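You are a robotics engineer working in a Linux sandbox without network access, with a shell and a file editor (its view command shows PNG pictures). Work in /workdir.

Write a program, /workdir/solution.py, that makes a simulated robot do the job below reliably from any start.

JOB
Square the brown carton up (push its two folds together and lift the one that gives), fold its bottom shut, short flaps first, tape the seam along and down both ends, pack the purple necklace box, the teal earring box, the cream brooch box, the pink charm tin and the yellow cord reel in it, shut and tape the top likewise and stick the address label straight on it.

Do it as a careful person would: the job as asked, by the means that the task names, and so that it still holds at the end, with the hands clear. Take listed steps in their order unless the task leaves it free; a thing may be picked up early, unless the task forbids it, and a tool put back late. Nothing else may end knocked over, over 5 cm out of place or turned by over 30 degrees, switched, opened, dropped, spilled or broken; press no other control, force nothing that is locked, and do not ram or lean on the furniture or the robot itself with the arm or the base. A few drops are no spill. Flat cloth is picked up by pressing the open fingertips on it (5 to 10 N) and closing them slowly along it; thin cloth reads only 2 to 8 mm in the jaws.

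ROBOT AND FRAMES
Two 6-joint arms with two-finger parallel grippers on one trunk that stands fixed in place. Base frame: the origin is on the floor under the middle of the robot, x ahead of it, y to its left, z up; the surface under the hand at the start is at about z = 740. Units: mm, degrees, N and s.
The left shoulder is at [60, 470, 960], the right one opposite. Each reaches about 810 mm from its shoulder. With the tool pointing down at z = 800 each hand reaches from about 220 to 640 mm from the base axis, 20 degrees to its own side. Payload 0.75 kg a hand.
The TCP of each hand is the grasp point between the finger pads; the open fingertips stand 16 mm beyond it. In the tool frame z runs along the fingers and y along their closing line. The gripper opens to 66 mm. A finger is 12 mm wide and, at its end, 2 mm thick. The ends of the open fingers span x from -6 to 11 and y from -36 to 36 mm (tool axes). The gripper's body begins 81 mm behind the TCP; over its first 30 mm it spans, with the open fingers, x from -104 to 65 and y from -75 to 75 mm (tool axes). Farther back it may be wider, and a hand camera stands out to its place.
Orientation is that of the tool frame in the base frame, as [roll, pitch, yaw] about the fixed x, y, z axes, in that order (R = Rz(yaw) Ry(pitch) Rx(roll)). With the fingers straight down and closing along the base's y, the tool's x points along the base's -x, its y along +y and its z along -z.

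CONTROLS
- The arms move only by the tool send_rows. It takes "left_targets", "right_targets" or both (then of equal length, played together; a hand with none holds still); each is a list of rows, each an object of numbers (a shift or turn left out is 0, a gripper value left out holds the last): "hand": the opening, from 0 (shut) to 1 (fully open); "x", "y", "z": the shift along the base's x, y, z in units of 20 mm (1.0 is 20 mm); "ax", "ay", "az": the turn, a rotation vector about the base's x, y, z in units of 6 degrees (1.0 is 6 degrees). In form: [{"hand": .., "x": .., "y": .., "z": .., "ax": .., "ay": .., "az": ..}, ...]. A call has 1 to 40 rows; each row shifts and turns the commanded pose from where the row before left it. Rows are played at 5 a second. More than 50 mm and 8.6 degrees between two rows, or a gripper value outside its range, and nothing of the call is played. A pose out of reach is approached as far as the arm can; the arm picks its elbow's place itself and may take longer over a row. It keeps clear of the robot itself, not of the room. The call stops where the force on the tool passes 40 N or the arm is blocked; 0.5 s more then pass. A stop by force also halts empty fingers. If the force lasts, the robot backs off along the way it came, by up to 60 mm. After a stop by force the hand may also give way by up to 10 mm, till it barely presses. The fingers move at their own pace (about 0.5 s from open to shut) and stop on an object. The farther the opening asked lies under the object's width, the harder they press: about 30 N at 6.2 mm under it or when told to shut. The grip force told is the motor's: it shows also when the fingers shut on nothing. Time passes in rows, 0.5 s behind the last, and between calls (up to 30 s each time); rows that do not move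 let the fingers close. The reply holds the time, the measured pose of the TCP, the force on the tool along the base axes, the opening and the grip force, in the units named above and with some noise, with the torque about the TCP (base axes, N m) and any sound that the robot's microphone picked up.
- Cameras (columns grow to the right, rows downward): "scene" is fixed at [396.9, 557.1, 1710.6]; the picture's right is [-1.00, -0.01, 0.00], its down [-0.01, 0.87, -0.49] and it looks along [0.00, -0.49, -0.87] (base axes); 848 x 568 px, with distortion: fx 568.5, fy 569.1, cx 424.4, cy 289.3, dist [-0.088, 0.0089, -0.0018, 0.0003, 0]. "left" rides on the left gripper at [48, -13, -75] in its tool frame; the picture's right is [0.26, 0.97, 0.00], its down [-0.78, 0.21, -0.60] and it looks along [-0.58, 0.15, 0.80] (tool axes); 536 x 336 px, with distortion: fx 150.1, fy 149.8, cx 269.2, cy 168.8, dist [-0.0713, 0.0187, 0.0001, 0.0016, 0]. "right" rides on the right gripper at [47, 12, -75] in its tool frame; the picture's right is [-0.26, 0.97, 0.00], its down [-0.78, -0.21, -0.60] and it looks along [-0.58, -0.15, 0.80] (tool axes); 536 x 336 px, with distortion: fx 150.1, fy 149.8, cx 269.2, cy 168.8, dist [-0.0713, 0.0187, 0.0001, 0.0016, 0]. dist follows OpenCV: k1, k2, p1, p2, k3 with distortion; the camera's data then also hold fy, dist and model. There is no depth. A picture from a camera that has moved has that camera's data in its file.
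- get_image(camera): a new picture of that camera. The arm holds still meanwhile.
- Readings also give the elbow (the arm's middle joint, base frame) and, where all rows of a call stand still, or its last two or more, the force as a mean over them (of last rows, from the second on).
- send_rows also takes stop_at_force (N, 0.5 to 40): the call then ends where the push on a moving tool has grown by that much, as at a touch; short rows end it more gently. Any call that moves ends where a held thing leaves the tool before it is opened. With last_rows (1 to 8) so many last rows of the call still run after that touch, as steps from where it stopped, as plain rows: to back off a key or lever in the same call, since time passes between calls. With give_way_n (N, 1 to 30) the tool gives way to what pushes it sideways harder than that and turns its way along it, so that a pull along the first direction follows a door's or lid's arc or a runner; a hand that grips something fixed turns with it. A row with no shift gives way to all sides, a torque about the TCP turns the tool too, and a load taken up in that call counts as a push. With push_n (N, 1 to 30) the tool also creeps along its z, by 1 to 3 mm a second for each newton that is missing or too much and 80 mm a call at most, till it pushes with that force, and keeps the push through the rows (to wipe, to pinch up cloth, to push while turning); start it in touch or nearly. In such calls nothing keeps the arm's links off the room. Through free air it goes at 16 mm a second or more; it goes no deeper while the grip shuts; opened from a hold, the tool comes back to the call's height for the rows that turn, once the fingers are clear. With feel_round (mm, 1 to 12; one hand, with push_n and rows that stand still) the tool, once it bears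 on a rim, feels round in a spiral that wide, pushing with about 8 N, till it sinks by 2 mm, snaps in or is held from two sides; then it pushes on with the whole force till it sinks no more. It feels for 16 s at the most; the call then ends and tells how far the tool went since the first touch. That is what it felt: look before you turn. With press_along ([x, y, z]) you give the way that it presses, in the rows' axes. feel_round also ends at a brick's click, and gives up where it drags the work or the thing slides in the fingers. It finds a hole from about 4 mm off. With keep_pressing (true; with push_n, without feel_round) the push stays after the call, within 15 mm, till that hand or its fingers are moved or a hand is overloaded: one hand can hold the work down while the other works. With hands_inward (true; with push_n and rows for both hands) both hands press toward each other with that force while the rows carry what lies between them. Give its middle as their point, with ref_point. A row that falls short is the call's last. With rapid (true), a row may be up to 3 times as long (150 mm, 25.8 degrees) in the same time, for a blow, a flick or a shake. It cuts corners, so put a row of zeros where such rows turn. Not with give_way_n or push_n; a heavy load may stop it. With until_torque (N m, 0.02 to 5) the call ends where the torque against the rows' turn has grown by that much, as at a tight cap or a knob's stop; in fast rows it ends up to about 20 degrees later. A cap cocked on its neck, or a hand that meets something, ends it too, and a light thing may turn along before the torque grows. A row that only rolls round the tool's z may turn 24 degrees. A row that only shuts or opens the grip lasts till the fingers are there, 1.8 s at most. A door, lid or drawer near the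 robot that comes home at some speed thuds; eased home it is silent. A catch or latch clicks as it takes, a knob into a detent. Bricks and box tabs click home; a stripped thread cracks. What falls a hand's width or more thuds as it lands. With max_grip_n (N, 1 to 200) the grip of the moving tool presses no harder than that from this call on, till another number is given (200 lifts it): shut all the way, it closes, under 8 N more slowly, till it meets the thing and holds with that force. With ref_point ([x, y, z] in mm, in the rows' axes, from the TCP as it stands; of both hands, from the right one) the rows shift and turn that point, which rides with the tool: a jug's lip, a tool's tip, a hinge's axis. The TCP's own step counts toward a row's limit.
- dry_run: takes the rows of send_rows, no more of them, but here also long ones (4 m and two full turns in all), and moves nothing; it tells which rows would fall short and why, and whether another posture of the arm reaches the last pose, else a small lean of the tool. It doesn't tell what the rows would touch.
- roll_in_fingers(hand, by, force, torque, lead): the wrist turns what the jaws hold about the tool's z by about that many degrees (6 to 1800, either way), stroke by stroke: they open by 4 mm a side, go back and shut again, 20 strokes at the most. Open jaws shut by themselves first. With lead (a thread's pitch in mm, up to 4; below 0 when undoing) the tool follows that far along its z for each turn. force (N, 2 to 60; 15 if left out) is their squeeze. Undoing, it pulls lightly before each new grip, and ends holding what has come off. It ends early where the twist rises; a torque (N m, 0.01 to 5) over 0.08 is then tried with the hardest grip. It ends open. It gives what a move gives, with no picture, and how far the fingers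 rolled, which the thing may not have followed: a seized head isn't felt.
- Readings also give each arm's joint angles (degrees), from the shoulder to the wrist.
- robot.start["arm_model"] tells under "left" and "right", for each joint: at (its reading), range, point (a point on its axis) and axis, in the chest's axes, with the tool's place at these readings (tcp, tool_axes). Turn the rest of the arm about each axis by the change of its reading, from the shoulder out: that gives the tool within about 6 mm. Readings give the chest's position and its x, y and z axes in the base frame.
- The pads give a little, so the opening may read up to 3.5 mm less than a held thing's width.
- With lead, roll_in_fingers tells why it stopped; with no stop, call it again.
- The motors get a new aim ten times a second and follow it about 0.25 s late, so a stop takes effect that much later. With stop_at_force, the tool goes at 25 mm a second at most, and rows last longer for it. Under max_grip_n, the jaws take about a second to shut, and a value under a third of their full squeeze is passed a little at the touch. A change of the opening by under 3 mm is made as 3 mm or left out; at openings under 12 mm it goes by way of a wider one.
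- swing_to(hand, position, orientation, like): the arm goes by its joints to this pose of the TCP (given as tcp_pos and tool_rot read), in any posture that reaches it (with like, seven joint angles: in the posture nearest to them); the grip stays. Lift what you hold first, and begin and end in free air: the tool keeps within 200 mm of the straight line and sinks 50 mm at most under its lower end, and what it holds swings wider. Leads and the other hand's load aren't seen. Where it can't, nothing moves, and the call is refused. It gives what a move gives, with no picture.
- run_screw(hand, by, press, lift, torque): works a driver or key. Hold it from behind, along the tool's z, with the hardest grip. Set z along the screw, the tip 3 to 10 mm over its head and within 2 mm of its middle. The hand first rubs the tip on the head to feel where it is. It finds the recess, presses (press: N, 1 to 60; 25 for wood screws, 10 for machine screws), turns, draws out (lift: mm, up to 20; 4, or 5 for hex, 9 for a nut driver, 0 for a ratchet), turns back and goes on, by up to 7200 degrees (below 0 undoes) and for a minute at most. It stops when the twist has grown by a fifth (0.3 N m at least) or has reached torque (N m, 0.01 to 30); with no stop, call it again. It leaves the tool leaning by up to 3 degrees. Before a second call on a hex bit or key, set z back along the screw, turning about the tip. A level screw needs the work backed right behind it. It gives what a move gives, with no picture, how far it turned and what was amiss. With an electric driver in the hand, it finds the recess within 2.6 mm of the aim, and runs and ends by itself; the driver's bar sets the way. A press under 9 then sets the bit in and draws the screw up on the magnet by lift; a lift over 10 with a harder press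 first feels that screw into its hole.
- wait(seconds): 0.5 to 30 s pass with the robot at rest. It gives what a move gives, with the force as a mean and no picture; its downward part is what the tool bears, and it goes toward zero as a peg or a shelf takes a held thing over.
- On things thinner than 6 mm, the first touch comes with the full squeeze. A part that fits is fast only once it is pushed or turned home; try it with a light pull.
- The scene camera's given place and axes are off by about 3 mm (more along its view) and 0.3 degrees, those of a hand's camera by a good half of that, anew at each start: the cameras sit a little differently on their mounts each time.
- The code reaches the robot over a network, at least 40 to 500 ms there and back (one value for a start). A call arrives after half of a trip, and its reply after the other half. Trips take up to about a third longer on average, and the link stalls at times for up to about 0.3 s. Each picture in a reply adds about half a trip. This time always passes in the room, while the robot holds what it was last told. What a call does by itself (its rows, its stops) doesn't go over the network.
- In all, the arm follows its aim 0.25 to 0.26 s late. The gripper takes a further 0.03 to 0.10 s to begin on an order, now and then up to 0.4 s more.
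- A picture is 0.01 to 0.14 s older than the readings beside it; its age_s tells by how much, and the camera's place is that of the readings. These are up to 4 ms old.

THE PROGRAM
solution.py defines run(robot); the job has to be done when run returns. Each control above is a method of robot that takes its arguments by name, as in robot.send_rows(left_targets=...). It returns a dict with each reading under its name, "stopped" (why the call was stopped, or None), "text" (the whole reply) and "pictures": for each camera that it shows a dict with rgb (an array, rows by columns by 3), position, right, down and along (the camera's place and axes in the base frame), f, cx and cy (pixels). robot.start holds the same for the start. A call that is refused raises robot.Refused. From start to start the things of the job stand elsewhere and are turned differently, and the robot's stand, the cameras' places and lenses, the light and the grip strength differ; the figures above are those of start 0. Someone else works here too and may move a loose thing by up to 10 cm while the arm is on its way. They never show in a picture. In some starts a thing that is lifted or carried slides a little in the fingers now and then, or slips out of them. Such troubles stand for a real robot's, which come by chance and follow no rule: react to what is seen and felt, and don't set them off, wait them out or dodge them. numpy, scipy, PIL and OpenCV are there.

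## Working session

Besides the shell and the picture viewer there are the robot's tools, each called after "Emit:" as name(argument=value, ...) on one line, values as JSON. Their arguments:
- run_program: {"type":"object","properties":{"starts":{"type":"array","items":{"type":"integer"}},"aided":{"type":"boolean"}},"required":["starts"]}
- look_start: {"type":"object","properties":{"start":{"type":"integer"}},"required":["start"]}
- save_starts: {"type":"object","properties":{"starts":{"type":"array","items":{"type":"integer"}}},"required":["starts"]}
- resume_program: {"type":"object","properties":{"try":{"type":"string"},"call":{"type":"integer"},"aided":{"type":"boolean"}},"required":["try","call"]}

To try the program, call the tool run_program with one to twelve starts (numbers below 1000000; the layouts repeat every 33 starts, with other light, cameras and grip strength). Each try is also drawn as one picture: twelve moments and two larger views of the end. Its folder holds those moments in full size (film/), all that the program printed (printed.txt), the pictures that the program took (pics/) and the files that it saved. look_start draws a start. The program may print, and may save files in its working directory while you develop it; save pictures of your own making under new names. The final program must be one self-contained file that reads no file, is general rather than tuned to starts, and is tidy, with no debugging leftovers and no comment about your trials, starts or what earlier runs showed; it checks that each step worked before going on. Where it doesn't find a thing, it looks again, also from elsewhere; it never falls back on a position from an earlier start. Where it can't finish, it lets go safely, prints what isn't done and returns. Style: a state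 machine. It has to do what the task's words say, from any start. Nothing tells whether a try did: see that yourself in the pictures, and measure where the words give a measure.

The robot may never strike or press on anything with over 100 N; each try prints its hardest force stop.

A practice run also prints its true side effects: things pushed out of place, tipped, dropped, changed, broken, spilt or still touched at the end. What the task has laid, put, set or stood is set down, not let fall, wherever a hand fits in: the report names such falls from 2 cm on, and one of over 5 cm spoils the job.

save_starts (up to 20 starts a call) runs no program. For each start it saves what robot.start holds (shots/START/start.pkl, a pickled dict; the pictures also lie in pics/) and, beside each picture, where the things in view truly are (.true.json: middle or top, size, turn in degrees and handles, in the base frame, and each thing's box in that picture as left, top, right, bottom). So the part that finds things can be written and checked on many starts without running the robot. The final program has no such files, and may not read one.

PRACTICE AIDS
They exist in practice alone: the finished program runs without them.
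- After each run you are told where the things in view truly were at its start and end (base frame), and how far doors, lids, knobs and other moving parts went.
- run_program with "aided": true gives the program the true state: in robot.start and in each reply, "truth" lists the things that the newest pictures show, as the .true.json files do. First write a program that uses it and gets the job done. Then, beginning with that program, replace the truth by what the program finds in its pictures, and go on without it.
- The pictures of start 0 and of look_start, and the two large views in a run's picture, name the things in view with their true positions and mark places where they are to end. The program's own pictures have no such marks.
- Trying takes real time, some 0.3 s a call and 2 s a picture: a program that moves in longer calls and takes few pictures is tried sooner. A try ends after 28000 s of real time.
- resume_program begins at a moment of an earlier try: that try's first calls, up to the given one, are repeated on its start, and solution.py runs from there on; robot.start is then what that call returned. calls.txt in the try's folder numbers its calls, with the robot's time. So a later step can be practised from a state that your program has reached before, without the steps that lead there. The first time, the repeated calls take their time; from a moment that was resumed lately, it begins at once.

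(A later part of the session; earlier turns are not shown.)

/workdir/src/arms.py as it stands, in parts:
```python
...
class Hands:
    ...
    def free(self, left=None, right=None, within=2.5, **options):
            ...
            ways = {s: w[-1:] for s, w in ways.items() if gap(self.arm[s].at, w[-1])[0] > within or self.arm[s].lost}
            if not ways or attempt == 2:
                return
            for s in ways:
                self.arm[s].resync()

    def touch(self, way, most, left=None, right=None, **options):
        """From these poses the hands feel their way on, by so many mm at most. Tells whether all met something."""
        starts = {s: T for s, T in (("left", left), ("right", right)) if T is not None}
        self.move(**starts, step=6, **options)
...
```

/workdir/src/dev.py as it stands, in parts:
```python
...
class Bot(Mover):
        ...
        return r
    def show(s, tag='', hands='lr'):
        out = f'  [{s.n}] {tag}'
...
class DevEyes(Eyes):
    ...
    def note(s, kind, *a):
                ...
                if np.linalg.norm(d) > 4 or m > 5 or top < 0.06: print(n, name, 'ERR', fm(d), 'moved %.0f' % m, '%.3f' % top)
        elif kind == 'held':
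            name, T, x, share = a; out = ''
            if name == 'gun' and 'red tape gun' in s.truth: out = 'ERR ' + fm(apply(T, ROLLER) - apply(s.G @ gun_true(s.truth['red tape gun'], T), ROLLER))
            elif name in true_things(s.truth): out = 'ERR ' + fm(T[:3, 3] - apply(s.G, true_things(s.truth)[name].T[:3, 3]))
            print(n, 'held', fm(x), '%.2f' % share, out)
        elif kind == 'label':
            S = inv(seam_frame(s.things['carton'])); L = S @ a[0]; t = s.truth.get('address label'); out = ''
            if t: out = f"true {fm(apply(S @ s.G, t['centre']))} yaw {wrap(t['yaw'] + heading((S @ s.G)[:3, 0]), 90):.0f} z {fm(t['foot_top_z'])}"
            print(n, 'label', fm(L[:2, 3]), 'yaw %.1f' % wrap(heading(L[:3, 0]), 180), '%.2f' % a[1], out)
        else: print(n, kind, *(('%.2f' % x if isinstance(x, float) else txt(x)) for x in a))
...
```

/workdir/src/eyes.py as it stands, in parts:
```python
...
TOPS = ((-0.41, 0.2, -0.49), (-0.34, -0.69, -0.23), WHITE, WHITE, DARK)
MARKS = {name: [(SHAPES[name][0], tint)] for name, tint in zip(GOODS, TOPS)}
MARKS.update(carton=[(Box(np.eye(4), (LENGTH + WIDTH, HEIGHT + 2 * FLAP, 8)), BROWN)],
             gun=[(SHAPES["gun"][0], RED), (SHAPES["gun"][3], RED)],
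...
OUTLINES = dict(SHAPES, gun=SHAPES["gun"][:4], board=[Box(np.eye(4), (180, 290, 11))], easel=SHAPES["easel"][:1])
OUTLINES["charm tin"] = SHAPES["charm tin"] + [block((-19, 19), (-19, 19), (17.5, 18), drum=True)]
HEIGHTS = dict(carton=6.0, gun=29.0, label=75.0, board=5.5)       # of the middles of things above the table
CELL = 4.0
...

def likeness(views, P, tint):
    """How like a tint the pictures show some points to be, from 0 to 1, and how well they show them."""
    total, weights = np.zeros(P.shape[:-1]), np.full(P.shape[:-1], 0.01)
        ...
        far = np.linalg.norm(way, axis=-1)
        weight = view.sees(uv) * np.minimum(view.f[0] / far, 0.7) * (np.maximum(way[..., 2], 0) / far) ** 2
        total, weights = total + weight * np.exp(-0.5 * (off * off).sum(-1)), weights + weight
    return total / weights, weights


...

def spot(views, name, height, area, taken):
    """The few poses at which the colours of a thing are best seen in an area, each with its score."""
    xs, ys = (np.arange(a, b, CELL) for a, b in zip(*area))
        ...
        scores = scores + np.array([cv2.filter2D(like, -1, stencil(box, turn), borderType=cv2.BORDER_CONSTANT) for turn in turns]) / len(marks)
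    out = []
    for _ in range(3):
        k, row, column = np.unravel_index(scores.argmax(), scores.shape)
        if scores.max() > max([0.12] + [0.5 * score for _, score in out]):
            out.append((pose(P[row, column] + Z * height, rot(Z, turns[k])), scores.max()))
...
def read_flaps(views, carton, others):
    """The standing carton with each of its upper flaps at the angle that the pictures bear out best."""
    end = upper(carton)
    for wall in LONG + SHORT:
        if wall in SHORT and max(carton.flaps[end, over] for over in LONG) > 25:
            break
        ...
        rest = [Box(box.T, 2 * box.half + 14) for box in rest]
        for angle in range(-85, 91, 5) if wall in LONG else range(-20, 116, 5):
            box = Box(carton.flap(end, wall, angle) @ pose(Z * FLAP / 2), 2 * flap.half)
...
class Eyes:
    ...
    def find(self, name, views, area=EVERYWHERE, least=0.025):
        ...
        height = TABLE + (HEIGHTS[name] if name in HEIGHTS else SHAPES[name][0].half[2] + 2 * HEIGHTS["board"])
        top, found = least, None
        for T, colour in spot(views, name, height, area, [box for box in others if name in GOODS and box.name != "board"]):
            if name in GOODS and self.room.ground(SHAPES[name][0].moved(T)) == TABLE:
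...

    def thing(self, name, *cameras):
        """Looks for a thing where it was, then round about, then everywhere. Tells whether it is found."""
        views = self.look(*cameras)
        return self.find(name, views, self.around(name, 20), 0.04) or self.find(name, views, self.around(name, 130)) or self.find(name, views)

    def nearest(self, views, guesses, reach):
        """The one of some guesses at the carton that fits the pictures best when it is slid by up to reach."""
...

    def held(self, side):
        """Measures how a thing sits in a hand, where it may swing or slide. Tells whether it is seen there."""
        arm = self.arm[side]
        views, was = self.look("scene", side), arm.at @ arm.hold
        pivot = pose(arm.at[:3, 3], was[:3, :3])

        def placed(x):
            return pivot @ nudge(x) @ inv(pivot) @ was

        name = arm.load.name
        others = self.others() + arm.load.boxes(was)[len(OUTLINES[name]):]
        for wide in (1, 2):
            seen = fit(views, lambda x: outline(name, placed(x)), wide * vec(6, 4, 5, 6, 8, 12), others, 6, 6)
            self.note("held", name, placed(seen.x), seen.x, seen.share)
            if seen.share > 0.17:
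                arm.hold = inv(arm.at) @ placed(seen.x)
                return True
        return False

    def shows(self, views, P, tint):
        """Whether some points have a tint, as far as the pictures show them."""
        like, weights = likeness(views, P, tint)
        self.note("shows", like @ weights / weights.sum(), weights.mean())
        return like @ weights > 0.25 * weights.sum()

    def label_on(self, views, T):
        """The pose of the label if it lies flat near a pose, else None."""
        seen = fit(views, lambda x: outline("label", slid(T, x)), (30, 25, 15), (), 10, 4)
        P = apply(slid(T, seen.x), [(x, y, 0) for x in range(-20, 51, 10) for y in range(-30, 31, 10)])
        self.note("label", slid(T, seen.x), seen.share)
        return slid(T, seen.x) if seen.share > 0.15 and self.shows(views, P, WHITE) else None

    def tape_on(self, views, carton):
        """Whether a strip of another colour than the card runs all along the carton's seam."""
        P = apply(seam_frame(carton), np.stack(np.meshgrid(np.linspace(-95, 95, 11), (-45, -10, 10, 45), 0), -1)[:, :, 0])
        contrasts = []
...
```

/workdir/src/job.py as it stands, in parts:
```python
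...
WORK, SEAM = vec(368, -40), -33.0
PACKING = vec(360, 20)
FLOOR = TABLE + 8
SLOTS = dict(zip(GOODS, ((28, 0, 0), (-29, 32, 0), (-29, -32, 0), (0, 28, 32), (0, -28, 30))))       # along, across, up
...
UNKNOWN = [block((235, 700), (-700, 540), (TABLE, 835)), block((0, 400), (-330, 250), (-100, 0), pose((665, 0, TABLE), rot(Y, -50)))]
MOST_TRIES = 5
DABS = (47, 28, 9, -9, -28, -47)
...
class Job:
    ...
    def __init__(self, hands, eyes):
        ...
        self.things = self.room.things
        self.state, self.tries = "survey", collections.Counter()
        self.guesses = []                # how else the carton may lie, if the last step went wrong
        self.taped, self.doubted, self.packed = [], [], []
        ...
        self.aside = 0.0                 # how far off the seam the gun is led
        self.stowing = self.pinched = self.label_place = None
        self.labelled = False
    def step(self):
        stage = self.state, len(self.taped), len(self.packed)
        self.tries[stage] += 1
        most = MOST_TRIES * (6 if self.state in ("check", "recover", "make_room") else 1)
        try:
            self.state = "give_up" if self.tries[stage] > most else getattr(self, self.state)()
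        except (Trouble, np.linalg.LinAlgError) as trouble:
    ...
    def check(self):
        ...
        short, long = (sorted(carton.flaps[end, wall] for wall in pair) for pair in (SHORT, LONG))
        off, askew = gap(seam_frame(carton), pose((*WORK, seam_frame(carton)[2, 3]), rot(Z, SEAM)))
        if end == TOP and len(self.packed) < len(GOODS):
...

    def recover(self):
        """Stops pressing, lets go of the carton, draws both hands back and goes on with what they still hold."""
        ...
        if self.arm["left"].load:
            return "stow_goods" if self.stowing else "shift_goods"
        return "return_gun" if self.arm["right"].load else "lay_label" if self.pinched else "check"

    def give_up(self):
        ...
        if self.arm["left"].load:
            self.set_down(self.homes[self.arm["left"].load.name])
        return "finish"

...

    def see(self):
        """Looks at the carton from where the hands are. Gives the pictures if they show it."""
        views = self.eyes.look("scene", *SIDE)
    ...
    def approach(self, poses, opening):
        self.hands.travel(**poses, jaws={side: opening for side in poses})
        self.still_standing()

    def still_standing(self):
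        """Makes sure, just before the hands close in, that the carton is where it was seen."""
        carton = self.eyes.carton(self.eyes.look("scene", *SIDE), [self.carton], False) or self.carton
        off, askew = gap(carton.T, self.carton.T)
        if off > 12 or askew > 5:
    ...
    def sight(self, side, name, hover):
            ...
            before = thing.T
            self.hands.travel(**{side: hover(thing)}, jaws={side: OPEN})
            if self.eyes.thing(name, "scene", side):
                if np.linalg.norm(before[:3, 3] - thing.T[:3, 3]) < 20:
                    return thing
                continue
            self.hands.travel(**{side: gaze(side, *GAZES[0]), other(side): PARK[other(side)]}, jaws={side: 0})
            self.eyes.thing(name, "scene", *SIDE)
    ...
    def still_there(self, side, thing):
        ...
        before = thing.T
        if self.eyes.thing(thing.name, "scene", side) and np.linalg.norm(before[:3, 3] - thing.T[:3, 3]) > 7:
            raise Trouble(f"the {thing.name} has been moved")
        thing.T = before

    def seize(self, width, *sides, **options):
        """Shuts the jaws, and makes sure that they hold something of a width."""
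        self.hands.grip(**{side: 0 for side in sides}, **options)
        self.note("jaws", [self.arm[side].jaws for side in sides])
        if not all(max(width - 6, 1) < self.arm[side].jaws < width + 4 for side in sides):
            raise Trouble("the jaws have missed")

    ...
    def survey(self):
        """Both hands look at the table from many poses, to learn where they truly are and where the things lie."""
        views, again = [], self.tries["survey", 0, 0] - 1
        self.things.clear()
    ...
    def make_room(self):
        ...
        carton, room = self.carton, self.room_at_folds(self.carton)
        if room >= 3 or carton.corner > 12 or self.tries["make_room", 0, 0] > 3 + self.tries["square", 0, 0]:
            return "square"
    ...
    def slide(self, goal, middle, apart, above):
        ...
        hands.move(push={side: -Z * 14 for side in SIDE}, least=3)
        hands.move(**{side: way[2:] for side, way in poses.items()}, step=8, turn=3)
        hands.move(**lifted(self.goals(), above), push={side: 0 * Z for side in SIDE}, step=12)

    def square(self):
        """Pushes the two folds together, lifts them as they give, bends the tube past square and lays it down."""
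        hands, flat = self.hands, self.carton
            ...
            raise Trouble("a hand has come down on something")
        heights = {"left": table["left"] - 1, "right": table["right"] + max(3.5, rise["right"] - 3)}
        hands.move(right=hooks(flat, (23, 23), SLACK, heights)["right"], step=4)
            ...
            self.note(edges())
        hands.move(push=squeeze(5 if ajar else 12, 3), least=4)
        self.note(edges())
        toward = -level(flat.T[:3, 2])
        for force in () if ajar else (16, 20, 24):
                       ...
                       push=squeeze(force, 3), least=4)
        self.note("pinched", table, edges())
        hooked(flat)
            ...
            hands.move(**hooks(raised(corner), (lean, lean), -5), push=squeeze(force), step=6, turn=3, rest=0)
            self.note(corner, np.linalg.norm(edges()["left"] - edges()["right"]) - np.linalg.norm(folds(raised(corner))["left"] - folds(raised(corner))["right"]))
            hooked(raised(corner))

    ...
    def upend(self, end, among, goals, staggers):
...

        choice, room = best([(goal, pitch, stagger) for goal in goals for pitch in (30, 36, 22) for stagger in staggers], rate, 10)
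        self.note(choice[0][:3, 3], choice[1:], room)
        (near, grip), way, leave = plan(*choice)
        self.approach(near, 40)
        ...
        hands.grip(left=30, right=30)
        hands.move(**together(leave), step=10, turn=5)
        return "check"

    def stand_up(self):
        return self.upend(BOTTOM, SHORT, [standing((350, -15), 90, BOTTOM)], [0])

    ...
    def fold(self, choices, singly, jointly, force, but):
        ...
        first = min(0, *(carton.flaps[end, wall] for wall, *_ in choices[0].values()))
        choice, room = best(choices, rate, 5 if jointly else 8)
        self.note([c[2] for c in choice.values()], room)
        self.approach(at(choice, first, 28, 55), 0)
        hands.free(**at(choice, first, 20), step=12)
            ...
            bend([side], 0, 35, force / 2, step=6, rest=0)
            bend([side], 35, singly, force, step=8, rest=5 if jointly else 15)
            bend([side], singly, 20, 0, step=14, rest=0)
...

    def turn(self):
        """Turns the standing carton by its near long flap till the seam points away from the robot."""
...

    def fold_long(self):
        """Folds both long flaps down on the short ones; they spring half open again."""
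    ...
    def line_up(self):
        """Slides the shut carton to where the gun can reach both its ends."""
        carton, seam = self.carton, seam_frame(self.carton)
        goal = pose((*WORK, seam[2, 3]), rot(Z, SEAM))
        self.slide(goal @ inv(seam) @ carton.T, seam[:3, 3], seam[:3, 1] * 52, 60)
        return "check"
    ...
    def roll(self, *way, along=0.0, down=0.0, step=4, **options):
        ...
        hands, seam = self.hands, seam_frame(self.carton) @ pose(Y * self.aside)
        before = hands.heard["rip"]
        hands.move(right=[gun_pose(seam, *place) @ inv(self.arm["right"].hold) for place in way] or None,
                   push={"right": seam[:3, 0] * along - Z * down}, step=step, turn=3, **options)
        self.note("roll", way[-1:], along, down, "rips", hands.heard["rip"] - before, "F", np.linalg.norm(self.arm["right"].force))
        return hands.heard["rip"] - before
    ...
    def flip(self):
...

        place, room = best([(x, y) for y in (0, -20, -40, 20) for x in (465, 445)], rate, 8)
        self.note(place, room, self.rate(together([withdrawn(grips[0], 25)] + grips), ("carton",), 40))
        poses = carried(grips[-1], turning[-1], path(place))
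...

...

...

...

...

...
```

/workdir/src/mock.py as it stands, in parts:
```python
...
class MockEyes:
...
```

```bash
cd /workdir/src; cat > ../exp/ed.py <<'E'
def sub(f,a,b,n=1):
    f='/workdir/src/'+f; s=open(f).read(); assert s.count(a)==n,(f,a,s.count(a)); open(f,'w').write(s.replace(a,b))
def between(f,a,b,new):
    """replaces from the start of a up to (not including) b"""
    f='/workdir/src/'+f; s=open(f).read(); assert s.count(a)==1,(f,a,s.count(a)); i=s.index(a); k=s.index(b,i+1) if b else len(s); open(f,'w').write(s[:i]+new+s[k:])
E
PYTHONPATH=../exp python3 - <<'E'
from ed import *
sub('eyes.py','for wall in LONG + SHORT:','for wall in LONG + LONG[:1] + SHORT:')
sub('eyes.py','range(-85, 91, 5) if wall in LONG else range(-20, 116, 5):','range(5 * round(min(expected, 0) / 5) - 15, 91 if wall in LONG else 116, 5):')
sub('eyes.py','''OUTLINES["charm tin"] = SHAPES["charm tin"] + [block((-19, 19), (-19, 19), (17.5, 18), drum=True)]
''','''OUTLINES["charm tin"] = SHAPES["charm tin"] + [TIN_LID]
''')
sub('eyes.py','''MARKS = {name: [(SHAPES[name][0], tint)] for name, tint in zip(GOODS, TOPS)}
''','''TIN_LID = block((-19, 19), (-19, 19), (17.5, 18), drum=True)
MARKS = {name: [(TIN_LID if name == "charm tin" else SHAPES[name][0], tint)] for name, tint in zip(GOODS, TOPS)}
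''')
sub('eyes.py','''def spot(views, name, height, area, taken):
    """The few poses at which the colours of a thing are best seen in an area, each with its score."""''','''def spot(views, name, height, area, taken, last=()):
    """The few poses at which the colours of a thing are best seen in an area, each with its score; where it was last has a lead."""''')
sub('eyes.py','''    out = []
    for _ in range(3):
        k, row, column = np.unravel_index(scores.argmax(), scores.shape)
        if scores.max() > max([0.12] + [0.5 * score for _, score in out]):''','''    out = [(T.copy(), 1.4 * scores[:, np.linalg.norm(P[..., :2] - T[:2, 3], axis=-1) < 6].max(initial=0.1)) for T in last]
    least = max(0.12, scores.max() / 2)
    for _ in range(3):
        k, row, column = np.unravel_index(scores.argmax(), scores.shape)
        if scores.max() > least:''')
sub('eyes.py','''        top, found = least, None
        for T, colour in spot(views, name, height, area, [box for box in others if name in GOODS and box.name != "board"]):''','''        top, found, last = least, None, [self.things[name].T] if name in self.things and name != "carton" else []
        for T, colour in spot(views, name, height, area, [box for box in others if name in GOODS and box.name != "board"], last):''')
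between('eyes.py','    def thing(self, name, *cameras):','    def nearest(','''    def thing(self, name, *cameras):
        """Looks for a thing round about where it was, and with both hands' cameras also everywhere else. Tells whether it is found."""
        views = self.look(*cameras)
        return self.find(name, views, self.around(name, 130), 0.035) or set(cameras) > set(SIDE) and self.find(name, views, least=0.05)

''')
between('eyes.py','    def held(self, side):','    def label_on(','''    def held(self, side):
        """Measures how a thing sits in a hand, where it may swing or slide. Tells whether it is seen there."""
        arm = self.arm[side]
        views, name, was = self.look("scene", side), arm.load.name, arm.at @ arm.hold
        others = self.others() + arm.load.boxes(was)[len(OUTLINES[name]):]
        pivot = pose(arm.at[:3, 3], was[:3, :3])
        if name == "gun":
            starts = [(0, 1), (0, 2)]
        else:
            starts = [(along, 1) for along in (0, 20, -20, 40, -40, 60, -60) if abs(along) < SHAPES[name][0].half[0]]
        top, found = 0.15, None
        for along, wide in starts:
            def placed(x):
                return pivot @ nudge(x) @ inv(pivot) @ shifted(was, level(arm.at[:3, 0]) * along)

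            seen = fit(views, lambda x: outline(name, placed(x)), wide * vec(8, 4, 5, 6, 8, 12), others, 6, 6)
            score = seen.share if name == "gun" else (seen.share + 0.1) * self.coloured(views, name, placed(seen.x)) * (1.2 if along == 0 else 1)
            if score > top:
                top, found = score, placed(seen.x)
            if name == "gun" and top > 0.2:
                break
        self.note("held", name, found, top)
        if found is not None:
            arm.hold = inv(arm.at) @ found
        return found is not None

    def coloured(self, views, name, T):
        """How much of the top of a thing at a pose has its colour, as far as the pictures show it."""
        box, tint = MARKS[name][0]
        steps = np.linspace(-0.7, 0.7, 9)
        P = apply(T @ box.T, np.array([(x, y, 1) for x in steps for y in steps]) * box.half)
        like, weights = likeness(views, P, tint, self.others(name))
        return like @ weights / weights.sum()

''')
sub('eyes.py','''def likeness(views, P, tint):
    """How like a tint the pictures show some points to be, from 0 to 1, and how well they show them."""''','''def likeness(views, P, tint, others=()):
    """How like a tint the pictures show some points to be, from 0 to 1, and how well they show them past some boxes."""''')
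sub('eyes.py','''(np.maximum(way[..., 2], 0) / far) ** 2
''','''(np.maximum(way[..., 2], 0) / far) ** 2
        for box in others:
            weight *= ~box.hides(view.T[:3, 3], P)
''')
between('eyes.py','        P = apply(slid(T, seen.x), [(x, y, 0)','    def tape_on(','''        self.note("label", slid(T, seen.x), seen.share)
        return slid(T, seen.x) if seen.share > 0.15 and self.coloured(views, "label", slid(T, seen.x)) > 0.25 else None

''')
sub('job.py','''        if self.eyes.shows(self.eyes.look("right"), apply(label.T, [(x, y, 0) for x in range(-20, 51, 10) for y in range(-30, 31, 10)]), WHITE):''',
'''        if self.eyes.coloured(self.eyes.look("right"), "label", label.T) > 0.35:''')
sub('eyes.py','''        like, weights = likeness(views, P, tint, self.others(name))
''','''        like, weights = likeness(views, P + Z, tint, self.others(name))
''')
between('dev.py',"        elif kind == 'held':","        elif kind == 'label':","""        elif kind == 'held':
            name, T, share = a; out = ''; arm = s.arm['right' if name == 'gun' else 'left']
            if T is None: print(n, 'HELD NOT SEEN'); return
            if name == 'gun' and 'red tape gun' in s.truth: e = apply(T, ROLLER) - apply(s.G @ gun_true(s.truth['red tape gun'], T), ROLLER)
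            elif name in true_things(s.truth): e = T[:3, 3] - apply(s.G, true_things(s.truth)[name].T[:3, 3])
            else: e = 0 * Z
            d = gap(T, arm.at @ arm.hold)
            if np.abs(e).max() > 5 or d[0] > 9 + 8 * (name == 'gun') or share < 0.22: print(n, 'held', name, 'moved %.0f/%.0f' % d, '%.2f' % share, 'ERR', fm(e))
""")
E
cd ../exp; cat > k4.py <<'E'
from vt import *
import eyes
for run in sys.argv[1:]:
  for g in groups(run,'*take_goods')+groups(run,'*_gun')+groups(run,'*_label')+groups(run,'*stow*'):
    if len(g)!=2: continue
    e=Off([load(f) for f in g]); T=true_things(e.truth); side=e.vs[1].camera; a=e.arm[side]; p=a.at[:3,3]; tag=run[-2:]+' '+g[0].split('/')[-1][:4]
    if a.load:
        name=a.load.name
        if name=='gun': continue
        t=e.G@T[name].T; r=e.held(side); print(tag,'held',name[:6],r,fm((a.at@a.hold)[:3,3]-t[:3,3]),'%.2f'%e.notes[-1][-1]); continue
    name=min([n for n in T if n not in('board','feeder')],key=lambda n:np.linalg.norm(T[n].T[:3,3]-p)); t=e.G@T[name].T; row=[]
    for d in ((1,1,0),(25,-30,0),(-60,-70,0)):
        e.things[name].T=shifted(t,d); r=e.thing(name,'scene',side); row.append('%.0f:%.2f'%(gap(e.things[name].T,t)[0],e.notes[-1][-1]) if r else 'NO')
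    print(tag,name[:6],'z%.0f'%p[2],*row)
E
time (python3 k4.py 092_start0 > o1 & python3 k4.py 092_start3 092_start5 > o2; wait); cat o1 o2 | paste - - | cut -c1-130
```

```text
t0 0370 neckla z913 1:0.18 1:0.13 1:0.13	t0 0374 neckla z842 3:0.14 3:0.10 2:0.10
t0 0403 earrin z916 1:0.19 1:0.13 1:0.14	t0 0407 earrin z845 2:0.18 2:0.13 2:0.13
t0 0435 brooch z915 0:0.36 1:0.25 1:0.26	t0 0439 brooch z843 1:0.37 1:0.26 1:0.27
t0 0468 charm  z918 1:0.16 2:0.12 2:0.11	t0 0472 charm  z848 2:0.13 2:0.08 2:0.09
t0 0502 cord r z918 1:0.18 1:0.13 1:0.13	t0 0506 cord r z848 2:0.15 NO NO
t0 0214 gun z888 0:0.25 0:0.18 0:0.18	t0 0218 gun z827 0:0.27 0:0.19 0:0.19
t0 0300 gun z892 0:0.25 0:0.18 0:0.18	t0 0611 gun z887 0:0.25 0:0.18 0:0.18
t0 0615 gun z830 0:0.26 0:0.18 0:0.18	t0 0667 gun z890 1:0.24 1:0.18 1:0.18
t0 0698 gun z888 1:0.25 1:0.18 1:0.18	t0 0702 gun z829 1:0.26 1:0.19 1:0.19
t0 0784 gun z893 1:0.25 1:0.18 1:0.18	t0 0795 label z963 2:0.46 2:0.33 2:0.32
t0 0799 label z855 4:0.44 4:0.31 4:0.32	t0 0387 held neckla True -2,-5,-5 0.29
t0 0420 held earrin True 1,0,-3 0.21	t0 0452 held brooch False -2,0,-2 0.15
t0 0485 held charm  True -2,-3,-3 0.17	t0 0519 held cord r True -1,-3,-2 0.21
t3 0510 neckla z913 1:0.24 1:0.17 1:0.17	t3 0514 neckla z839 2:0.22 4:0.16 2:0.16
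t3 0546 earrin z920 2:0.33 1:0.24 2:0.24	t3 0550 earrin z848 2:0.27 2:0.20 2:0.20
t3 0582 brooch z914 1:0.34 1:0.24 1:0.24	t3 0586 brooch z842 1:0.32 1:0.22 1:0.22
t3 0614 charm  z917 0:0.25 1:0.16 1:0.16	t3 0618 charm  z847 2:0.19 2:0.12 2:0.11
t3 0649 cord r z918 1:0.27 1:0.20 1:0.20	t3 0653 cord r z848 2:0.18 2:0.14 2:0.14
t3 0357 gun z885 1:0.23 1:0.17 1:0.17	t3 0361 gun z826 1:0.24 1:0.17 1:0.18
t3 0442 gun z889 1:0.22 1:0.16 1:0.16	t3 0762 gun z883 1:0.23 1:0.16 1:0.16
t3 0766 gun z827 1:0.24 1:0.17 1:0.17	t3 0848 gun z892 0:0.22 0:0.16 0:0.16
t3 0859 label z964 1:0.34 1:0.24 1:0.24	t3 0863 label z857 2:0.29 2:0.21 2:0.20
t3 0528 held neckla True 0,-4,-4 0.31	t3 0565 held earrin True 1,-1,1 0.26
t3 0599 held brooch True 0,-1,-2 0.19	t3 0632 held charm  True 0,-2,-3 0.31
t3 0666 held cord r True -1,-3,-2 0.23	t5 0339 brooch z903 1:0.23 1:0.16 1:0.16
t5 0343 neckla z838 2:0.19 2:0.13 2:0.13	t5 0359 neckla z907 1:0.23 1:0.16 1:0.17
t5 0363 neckla z831 1:0.18 1:0.13 1:0.13	t5 0393 earrin z916 1:0.21 1:0.15 1:0.15
t5 0397 earrin z845 1:0.09 2:0.08 2:0.06	t5 0428 brooch z916 1:0.31 1:0.21 1:0.21
t5 0432 brooch z843 1:0.32 1:0.23 1:0.23	t5 0484 charm  z919 0:0.16 1:0.10 1:0.10
t5 0488 charm  z849 2:0.10 2:0.06 2:0.06	t5 0184 gun z887 2:0.25 2:0.18 2:0.19
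t5 0188 gun z828 2:0.25 2:0.18 2:0.18	t5 0272 gun z889 2:0.27 2:0.20 2:0.20
t5 0377 held neckla True -1,-0,-1 0.32	t5 0412 held earrin False -3,-0,0 0.15
t5 0446 held brooch True -1,1,-2 0.34	t5 0469 held brooch True -1,1,-4 0.23
real	0m22.498s
user	0m43.533s
sys	0m0.289s
```

```bash
cd /workdir/src; PYTHONPATH=../exp python3 - <<'E'
from ed import *
sub('eyes.py','top, found = 0.15, None','top, found = 0.17 if name == "gun" else 0.08, None')
sub('arms.py','''            if not ways or attempt == 2:
                return
            for s in ways:
                self.arm[s].resync()
''','''            if not ways or attempt == 2:
                break
            for s in ways:
                self.arm[s].resync()
        for s, way in ways.items():
            if gap(self.arm[s].at, way[-1])[0] > 14:
                raise Trouble(f"the {s} hand stops {gap(self.arm[s].at, way[-1])[0]:.0f} mm short")
''')
sub('job.py','''        self.state, self.tries = "survey", collections.Counter()
''','''        self.state, self.stage = "survey", None
        self.tries, self.chosen = collections.Counter(), collections.Counter()
''')
sub('job.py','''        stage = self.state, len(self.taped), len(self.packed)
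        self.tries[stage] += 1
''','''        self.stage = self.state, len(self.taped), len(self.packed)
        self.tries[self.stage] += 1
''')
sub('job.py','if self.tries[stage] > most else','if self.tries[self.stage] > most else')
sub('job.py','''    def see(self):
''','''    def choose(self, choices, rate, enough):
        """The first choice that leaves enough room, or else most; one that this step has tried before counts for less."""
        k, room = best(range(len(choices)), lambda k: min(rate(choices[k]), enough) - 5 * self.chosen[self.stage, k], enough)
        self.note("chose", k, room)
        self.chosen[self.stage, k] += 1
        return choices[k]

    def see(self):
''')
sub('job.py','''            self.hands.travel(**{side: hover(thing)}, jaws={side: OPEN})
            if self.eyes.thing(name, "scene", side):
                if np.linalg.norm(before[:3, 3] - thing.T[:3, 3]) < 20:
                    return thing
                continue
''','''            if (T := hover(thing)) is not None and self.rate({side: [T]}) > 0:
                self.hands.travel(**{side: T}, jaws={side: OPEN})
                if self.eyes.thing(name, "scene", side):
                    if np.linalg.norm(before[:3, 3] - thing.T[:3, 3]) < 20:
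                        return thing
                    continue
''')
sub('job.py','if (T := hover(thing)) is not None and self.rate({side: [T]}) > 0:','if self.rate({side: [T := hover(thing)]}) > -10:')
sub('job.py','''        if self.eyes.thing(thing.name, "scene", side) and np.linalg.norm(before[:3, 3] - thing.T[:3, 3]) > 7:
            raise''','''        seen = self.eyes.thing(thing.name, "scene", side) or self.tries[self.stage] > 2
        if not seen or np.linalg.norm(before[:3, 3] - thing.T[:3, 3]) > 7:
            raise''')
sub('job.py','views, again = [], self.tries["survey", 0, 0] - 1','views, again = [], self.tries[self.stage] - 1')
sub('job.py','''        if room >= 3 or carton.corner > 12 or self.tries["make_room", 0, 0] > 3 + self.tries["square", 0, 0]:''',
'''        if room >= 3 or carton.corner > 12 or self.tries[self.stage] > 3 + 2 * self.tries["square", 0, 0]:''')
sub('job.py','''        hands.move(**{side: way[2:] for side, way in poses.items()}, step=8, turn=3)
        hands.move(**lifted(self.goals(), above), push''','''        hands.move(**{side: way[2:] for side, way in poses.items()}, step=8, turn=3)
        last = ends(poses, -1)
        hands.move(**{side: shifted(T, np.clip((T - self.arm[side].at)[:3, 3], -12, 12) * [1, 1, 0]) for side, T in last.items()}, step=4)
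        hands.move(**lifted(last, 12), push={side: 0 * Z for side in SIDE}, step=4, rest=0)
        hands.move(**lifted(last, above), push''')
sub('job.py','''        hands.move(**lifted(last, above), push={side: 0 * Z for side in SIDE}, step=12)''','''        hands.move(**lifted(last, above), step=12)''')
between('job.py','        heights = {"left": table["left"] - 1','        hands.move(push=squeeze(5 if ajar','''        height = table["right"] + max(2.5, rise["right"] - 3)
        hands.move(left=shifted(self.arm["left"].at, -Z * 1.5), right=hooks(flat, (23, 23), SLACK, {side: height for side in SIDE})["right"], step=4)
        for _ in range(4):
            off = 0.6 * (height - edges()["right"][2])
            hands.move(right=shifted(self.arm["right"].goal, inward["right"] * SLACK / 5 + Z * off), step=3, rest=2)
            self.note(edges(), [round(np.linalg.norm(arm.force)) for arm in self.arm.values()])
''')
sub('job.py','''        hands.move(push=squeeze(5 if ajar else 12, 3), least=4)
        self.note(edges())
''','''        hands.move(push=squeeze(5 if ajar else 12, 3), least=4)
        self.note(edges(), [round(np.linalg.norm(arm.force)) for arm in self.arm.values()])
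''')
sub('job.py','''        self.note("pinched", table, edges())''','''        self.note("pinched", table, edges(), [round(np.linalg.norm(arm.force)) for arm in self.arm.values()])''')
sub('job.py','''            self.note(corner, np.linalg.norm(edges()["left"] - edges()["right"]) - np.linalg.norm(folds(raised(corner))["left"] - folds(raised(corner))["right"]))
''','')
sub('job.py','''        choice, room = best([(goal, pitch, stagger) for goal in goals for pitch in (30, 36, 22) for stagger in staggers], rate, 10)
        self.note(choice[0][:3, 3], choice[1:], room)
''','''        choice = self.choose([(goal, pitch, stagger) for goal in goals for stagger in staggers for pitch in (30, 26, 34, 22)], rate, 12)
''')
sub('job.py','''[standing(PACKING - (0, y), SEAM + turn, TOP) for y in range(0, 90, 15)], [55, -55])''',
'''[standing(PACKING + by, SEAM + turn, TOP) for by in ((0, 0), (-8, 8), (0, -15), (0, -30), (0, -45), (0, -60), (0, -75))], [-55, -70, 55])''')
sub('job.py','''        choice, room = best(choices, rate, 5 if jointly else 8)
        self.note([c[2] for c in choice.values()], room)
''','''        choice = self.choose(choices, rate, 5 if jointly else 8)
''')
sub('job.py','rest=5 if jointly else 15)','rest=5 if jointly else 15 if first > -10 else 35)')
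sub('job.py','''        place, room = best([(x, y) for y in (0, -20, -40, 20) for x in (465, 445)], rate, 8)
        self.note(place, room, self.rate(together([withdrawn(grips[0], 25)] + grips), ("carton",), 40))
''','''        place = self.choose([(x, y) for x in (465, 455, 445) for y in (0, -20, 20, -40)], rate, 8)
''')
sub('job.py','''        choice, room = best(choices, lambda choice: self.rate({"right": way(choice)}, ("label",), 46), 6)
        self.note(choice, room)
''','''        choice = self.choose(choices, lambda choice: self.rate({"right": way(choice)}, ("label",), 46), 6)
''')
between('job.py','    def turn(self):','    def fold_long(self):','''    def drag(self):
        """Takes the open carton by a flap that stands upright, and drags it to where it is worked on next."""
        hands, carton = self.hands, self.carton
        end, goal = upper(carton), self.station()

        def way(choice):
            side, wall, lean = choice
            F = carton.flap(end, wall)
            crease = np.cross(Z, level(F[:3, 1]))
            grip = pose(apply(F, Z * (FLAP - 15)), aim(leaning(crease, lean), x=-crease))
            poses = [blend(shifted(carton.T, Z), shifted(goal, Z), s) @ inv(carton.T) @ grip for s in np.linspace(0, 1, 10)]
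            return [shifted(grip, Z * 50), grip] + poses + [shifted(poses[-1], Z * 45)]

        walls = sorted((wall for wall in WALLS if abs(carton.flaps[end, wall]) < 25), key=lambda wall: carton.wall(wall)[0, 3])
        if not walls:
            raise Trouble("the carton has no flap to be taken by")
        choice = self.choose([(side, wall, lean) for wall in walls for side in ("right", "left") for lean in (0, -10, -20, 10, 20)],
                             lambda choice: self.rate({choice[0]: way(choice)}, ("carton",) + GOODS, 40), 10)
        side, poses = choice[0], way(choice)
        self.approach({side: poses[0]}, 40)
        hands.free(**{side: poses[1]}, step=10)
        self.seize(CARD, side)
        self.guesses += [carton.copy(blend(carton.T, goal, s)) for s in (0.33, 0.67)]
        self.expect(goal)
        hands.move(**{side: poses[2:-1]}, step=10, turn=4)
        hands.grip(**{side: 40})
        hands.move(**{side: poses[-1]})
        return "check"

''')
between('job.py','        off, askew = gap(seam_frame(carton), pose((*WORK','    def recover(self):','''        off, askew = gap(carton.T, self.station())
        if long[1] >= 25:
            return "fold_long" if long[0] < 25 else "line_up" if off > 15 or askew > 3 else "fetch_gun"
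        if (off > 25 or askew > 8) and self.tries["drag", len(self.taped), len(self.packed)] < 3 and (end == BOTTOM or short[0] < 25):
            return "drag"
        if end == TOP and len(self.packed) < len(GOODS):
            return "spread" if long[1] > -45 else "take_goods"
        return "fold_short" if short[0] < 84 else "fold_long"

    def station(self):
        """The pose at which the standing carton is best worked on, as its flaps stand."""
        carton, end = self.carton, upper(self.carton)
        if min(carton.flaps[end, wall] for wall in SHORT) >= 84 and (end == BOTTOM or max(carton.flaps[end, wall] for wall in LONG) >= 25):
            place, seam = WORK, SEAM
        else:
            place, seam = (self.packing, SEAM) if end == TOP else (FOLDING, 90)
        by = (seam - heading(carton.T[:3, 0]) + 150) % 180 - 150 if place is WORK and end == BOTTOM else 0
        return pose((*place, carton.T[2, 3]), rot(Z, by) @ carton.T[:3, :3])

''')
E
grep -n "def wrap" -A4 geom.py; grep -n "def blend" -A6 geom.py
```

```text
30:def wrap(a, period=360.0):
31-    return (a + period / 2) % period - period / 2
32-
33-
34-def heading(v):
103:def blend(A, B, s):
104-    R = from_rotvec(s * to_rotvec(B[:3, :3] @ A[:3, :3].T)) @ A[:3, :3]
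105-    return pose(A[:3, 3] + s * (B[:3, 3] - A[:3, 3]), R)
106-
107-
108-# ---------------------------------------------------------------- arm kinematics
109-
```

```bash
cd /workdir/src; PYTHONPATH=../exp python3 - <<'E'
from ed import *
between('job.py','    def station(self):','    def recover(self):','''    def station(self):
        """The pose at which the standing carton is best worked on, as its flaps stand."""
        carton, end = self.carton, upper(self.carton)
        short, long = ([carton.flaps[end, wall] for wall in pair] for pair in (SHORT, LONG))
        if max(long) >= 25 or end == BOTTOM and min(short) >= SHUT:
            place, seam = WORK, SEAM
        else:
            place, seam = (self.packing, SEAM) if end == TOP else (FOLDING, 90)
        return pose((*place, carton.T[2, 3]), rot(Z, wrap(seam - heading(carton.T[:3, 0]), 180)) @ carton.T[:3, :3])

''')
sub('job.py','if short[0] < 84 else "fold_long"','if short[0] < SHUT else "fold_long"')
sub('job.py','PACKING = vec(360, 20)\n','FOLDING, PACKING = vec(350, -15), vec(360, 20)\nSHUT = 84.0                      # short flaps that stand at less would jam the long ones\n')
sub('job.py','[standing((350, -15), 90, BOTTOM)]','[standing(FOLDING, 90, BOTTOM)]')
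sub('job.py','MOST_TRIES = 5','MOST_TRIES = 6')
sub('job.py','''        self.stowing = self.pinched''','''        self.packing = PACKING
        self.stowing = self.pinched''')
between('job.py','    def stand_upright(self):','    def spread(self):','''    def stand_upright(self):
        places = [PACKING + by for by in ((0, 0), (-8, 8), (0, -15), (0, -30), (0, -45), (0, -60), (0, -75))]
        self.upend(TOP, LONG, [standing(place, SEAM + 180 * (self.carton.T[2, 0] < 0), TOP) for place in places], [-55, -70, 55])
        self.packing = self.carton.T[:2, 3]
        return "check"

''')
sub('job.py','''        hands.move(**together(leave), step=10, turn=5)
        return "check"
''','''        hands.move(**together(leave), step=10, turn=5)
''')
sub('job.py','''        return self.upend(BOTTOM, SHORT, [standing(FOLDING, 90, BOTTOM)], [0])
''','''        self.upend(BOTTOM, SHORT, [standing(FOLDING, 90, BOTTOM)], [0])
        return "check"
''')
sub('job.py','''        goal = pose((*WORK, seam[2, 3]), rot(Z, SEAM))
        self.slide(goal @ inv(seam) @ carton.T, seam''','''        self.slide(self.station(), seam''')
sub('job.py','carton, seam = self.carton, seam_frame(self.carton)\n        self.slide','seam = seam_frame(self.carton)\n        self.slide')
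sub('job.py','''            return "stow_goods" if self.stowing else "shift_goods"
''','''            return "stow_goods" if self.stowing and self.tries[self.stage] < 3 and gap(self.carton.T, self.station())[0] < 30 else "shift_goods"
''')
sub('job.py','self.stowing and self.tries[self.stage] < 3 and','self.stowing and self.tries[self.stage] % 3 and')
sub('job.py','''        hands.move(left=shifted(grip, Z * 55), step=12)

    def put(''','''        hands.move(left=shifted(grip, Z * 55), step=12)
        self.still_holding("left")

    def put(''')
sub('job.py','''        if arm.jaws < arm.opening - 8:
            raise Trouble(f"the {arm.load.name} has slipped out")
        if arm.at[2, 3] > way[-1][2, 3] + 12:''','''        if arm.at[2, 3] > way[-1][2, 3] + 10:''')
sub('job.py','''    def seize(self,''','''    def still_holding(self, side):
        if self.arm[side].jaws < 12:
            raise Trouble(f"the {self.arm[side].load.name} has slipped out")

    def seize(self,''')
between('job.py','    def set_down(self, T):','    def way_in(','''    def set_down(self, T):
        arm = self.arm["left"]
        self.hands.travel(left=shifted(T @ inv(arm.hold), Z * 56), step=35)
        self.still_holding("left")
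        self.eyes.held("left")
        self.put([shifted(T @ inv(arm.hold), Z * up) for up in (56, 23, 1)], OPEN)

''')
between('job.py','''        self.still_standing()
        self.eyes.held("left")''','        slip = (meant','''        self.still_standing()
        self.eyes.held("left")
        self.still_holding("left")
        if gap(meant, arm.hold)[0] > 15 or meant[:3, 2] @ arm.hold[:3, 2] < cosd(15):
            return "shift_goods"
''')
sub('job.py','''        self.set_down(self.homes[self.arm["left"].load.name])
        return "take_goods"''','''        """Sets what the left hand holds down on the table, to take it anew."""
        self.set_down(self.homes[self.arm["left"].load.name])
        return "check"''')
sub('job.py','''        if max(taking.values()) < 3:
            return self.bring_near(thing)
''','''        if max(taking.values()) < 3:
            if np.all(np.abs(apply(inv(self.carton.T), thing.T[:3, 3])) < (LENGTH / 2, WIDTH / 2, HEIGHT / 2)):
                self.packed.append(name)
                return "check"
            return self.bring_near(thing)
''')
sub('job.py','''        (yaw, tilt, sign), room = best([(yaw, tilt, sign) for tilt, sign in putting for yaw in yaws],
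                                       lambda choice: min(taking[choice[:2]], putting[choice[1:]]), 8)
        self.note(name, yaw, tilt, sign, room)
''','''        yaw, tilt, sign = self.choose([(yaw, tilt, sign) for tilt, sign in putting for yaw in yaws],
                                      lambda choice: min(taking[choice[:2]], putting[choice[1:]]), 8)
''')
sub('job.py','''        end = upper(carton)
        if end in self.taped and end not''','''        end = upper(carton)
        if self.packed and carton.flaps[TOP, "left"] < 20: self.note("in", [round(self.eyes.coloured(views, n, self.things[n].T), 2) for n in self.packed[-1:]])
        if end in self.taped and end not''')
sub('job.py','''        before = hands.heard["rip"]
''','''        before = hands.heard["rip"]
''')
sub('job.py','''        self.note("roll", way[-1:], along, down,''','''        self.still_holding("right")
        if along or down: self.note("roll", way[-1:], along, down,''')
sub('job.py','''        self.note("jaws", [self.arm[side].jaws for side in sides])
''','')
sub('job.py','''            raise Trouble("the jaws have missed")''','''            raise Trouble("the jaws have missed, and read " + " and ".join(f"{self.arm[side].jaws:.0f} mm" for side in sides))''')
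sub('job.py','''        self.hands.show('down', 'l')
''','')
sub('dev.py','''    def show(s, tag''','''    def free(s, left=None, right=None, **kw):
        try: super().free(left, right, **kw)
        finally:
            for h, w in (('left', left), ('right', right)):
                if w is not None and gap(s.arm[h].at, w[-1] if isinstance(w, list) else w)[0] > 5: s.show('SHORT', h[0])
    def show(s, tag''')
sub('mock.py','''        job.tries[st, len(job.taped), len(job.packed)] += 1''','''        job.stage = st, len(job.taped), len(job.packed); job.tries[job.stage] += 1''')
sub('mock.py',"    def shows(s, *a): return False","    def coloured(s, *a): return 0")
sub('eyes.py','''        return like @ weights / weights.sum()
''','''        if name == "label": self.note("coloured", like @ weights / weights.sum())
        return like @ weights / weights.sum()
''')
E
for s in 0 2 3 4 5 7; do cp ../runs/092_start$s/things.pkl ../layouts/$s.pkl; done
(NOTE=1 python3 mock.py "[4,3]" finish > o1 2>&1 & NOTE=1 python3 mock.py "[2,5]" finish > o2 2>&1; wait); grep -v "roll\|in \[\|{l:" o1 o2 -h | cut -c1-140 | tr '\n' '|' | sed 's/  */ /g'; rm o1 o2
```

```text
 room -20.9 4.1 380.0,-110.0 70.0| ((23, 0), (7, 0)) 10.7|4 square {'board l': 7, 'earring box l': 4, 'brooch box l': 8} | chose 3 12| chose 1 3.7| chose 0 10| chose 3 8|4 fetch_gun {'feeder r': -3} |4 return_gun {'feeder r': -3} | chose 2 -5.7|4 flip {'earring box l': -6, 'brooch box l': -4} | chose 52 -1.0|4 stand_upright {'ease l': -1} | chose 6 1.1|4 stow_goods {'ease l': -2} | chose 8 2.9| chose 6 5.0|4 stow_goods {'ease l': 2} | chose 36 8| chose 36 0.7|4 stow_goods {'ease l': -2} | chose 16 5| chose 1 8| ((15, 0), (15, 90)) 10.2|4 fetch_gun {'feeder r': -3} |4 return_gun {'feeder r': -3} | chose 0 6| 0.0,26.0 9.0|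 (0, 22, 1) 12.5| (0, 22, 1) 12.5| room -17.8 0.3 380.0,30.0 80.0| ((7, 0), (7, 0)) 15.8| room 0.3 0.3 380.0,30.0 80.0|3 square {'board l': 0, 'necklace box l': 5} | chose 3 12| chose 1 3.7| chose 0 10| chose 3 8| chose 10 -1.6|3 flip {'gun r': -2} |3 check {'gun r': 3} | chose 18 11.1| chose 0 8| chose 2 8| chose 0 8| chose 25 8| chose 1 8| chose 16 5| chose 0 8| ((15, 0), (15, 90)) 10.2| chose 0 6| 0.0,26.0 9.0| (0, 22, 1) 12.5| (0, 22, 1) 12.5| room -23.1 4.5 380.0,-30.0 70.0| ((7, 0), (7, 0)) 16.5| chose 3 12| chose 1 3.7| chose 0 10| chose 3 8| chose 2 8| chose 12 12| chose 1 8| chose 2 8| chose 0 8| chose 3 8| chose 0 8| chose 16 5| chose 0 8| ((15, 0), (15, 90)) 10.2| chose 16 6| 0.0,26.0 9.0| (0, 22, 1) 12.5| (0, 22, 1) 12.5|5 square {'gun r': 6} | chose 3 12| chose 1 3.7| chose 0 10| chose 3 8| chose 0 8| chose 12 12| bring near necklace box 0.0,0.3,-1.0 4.7 350.0,290.0,754.0 9.1|5 take_goods {'board l': 5} | chose 1 8| chose 2 8| chose 0 8| chose 1 8| chose 1 8| chose 16 5| chose 0 8| ((15, 0), (15, 90)) 10.2| chose 25 6| 0.0,-26.0 10.1| (0, 22, 1) 0.8|5 lay_label {'ease r': 1} | (0, 22, 1) 0.8|5 smooth_label {'ease l': -2} |
```

```bash
cd /workdir; cp solution.py src/stub.txt
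cat > exp/lg.sh <<'E'
#!/bin/bash
# lg.sh run : the troubles of each start
for d in /workdir/runs/$1_start*; do echo "== $(basename $d) $(tail -1 $d/log.txt | cut -c1-60)"; grep -n "ERR\|STOP\|SHORT\|NOT SEEN\|^[a-z_]*: \|Trace\|Error\|no \|chose [0-9]* -" $d/log.txt | sed 's/^[0-9]*: *//' | cut -c1-${2:-140} | head -${3:-14}; done
E
chmod +x exp/lg.sh
```

```text
(no output)
```

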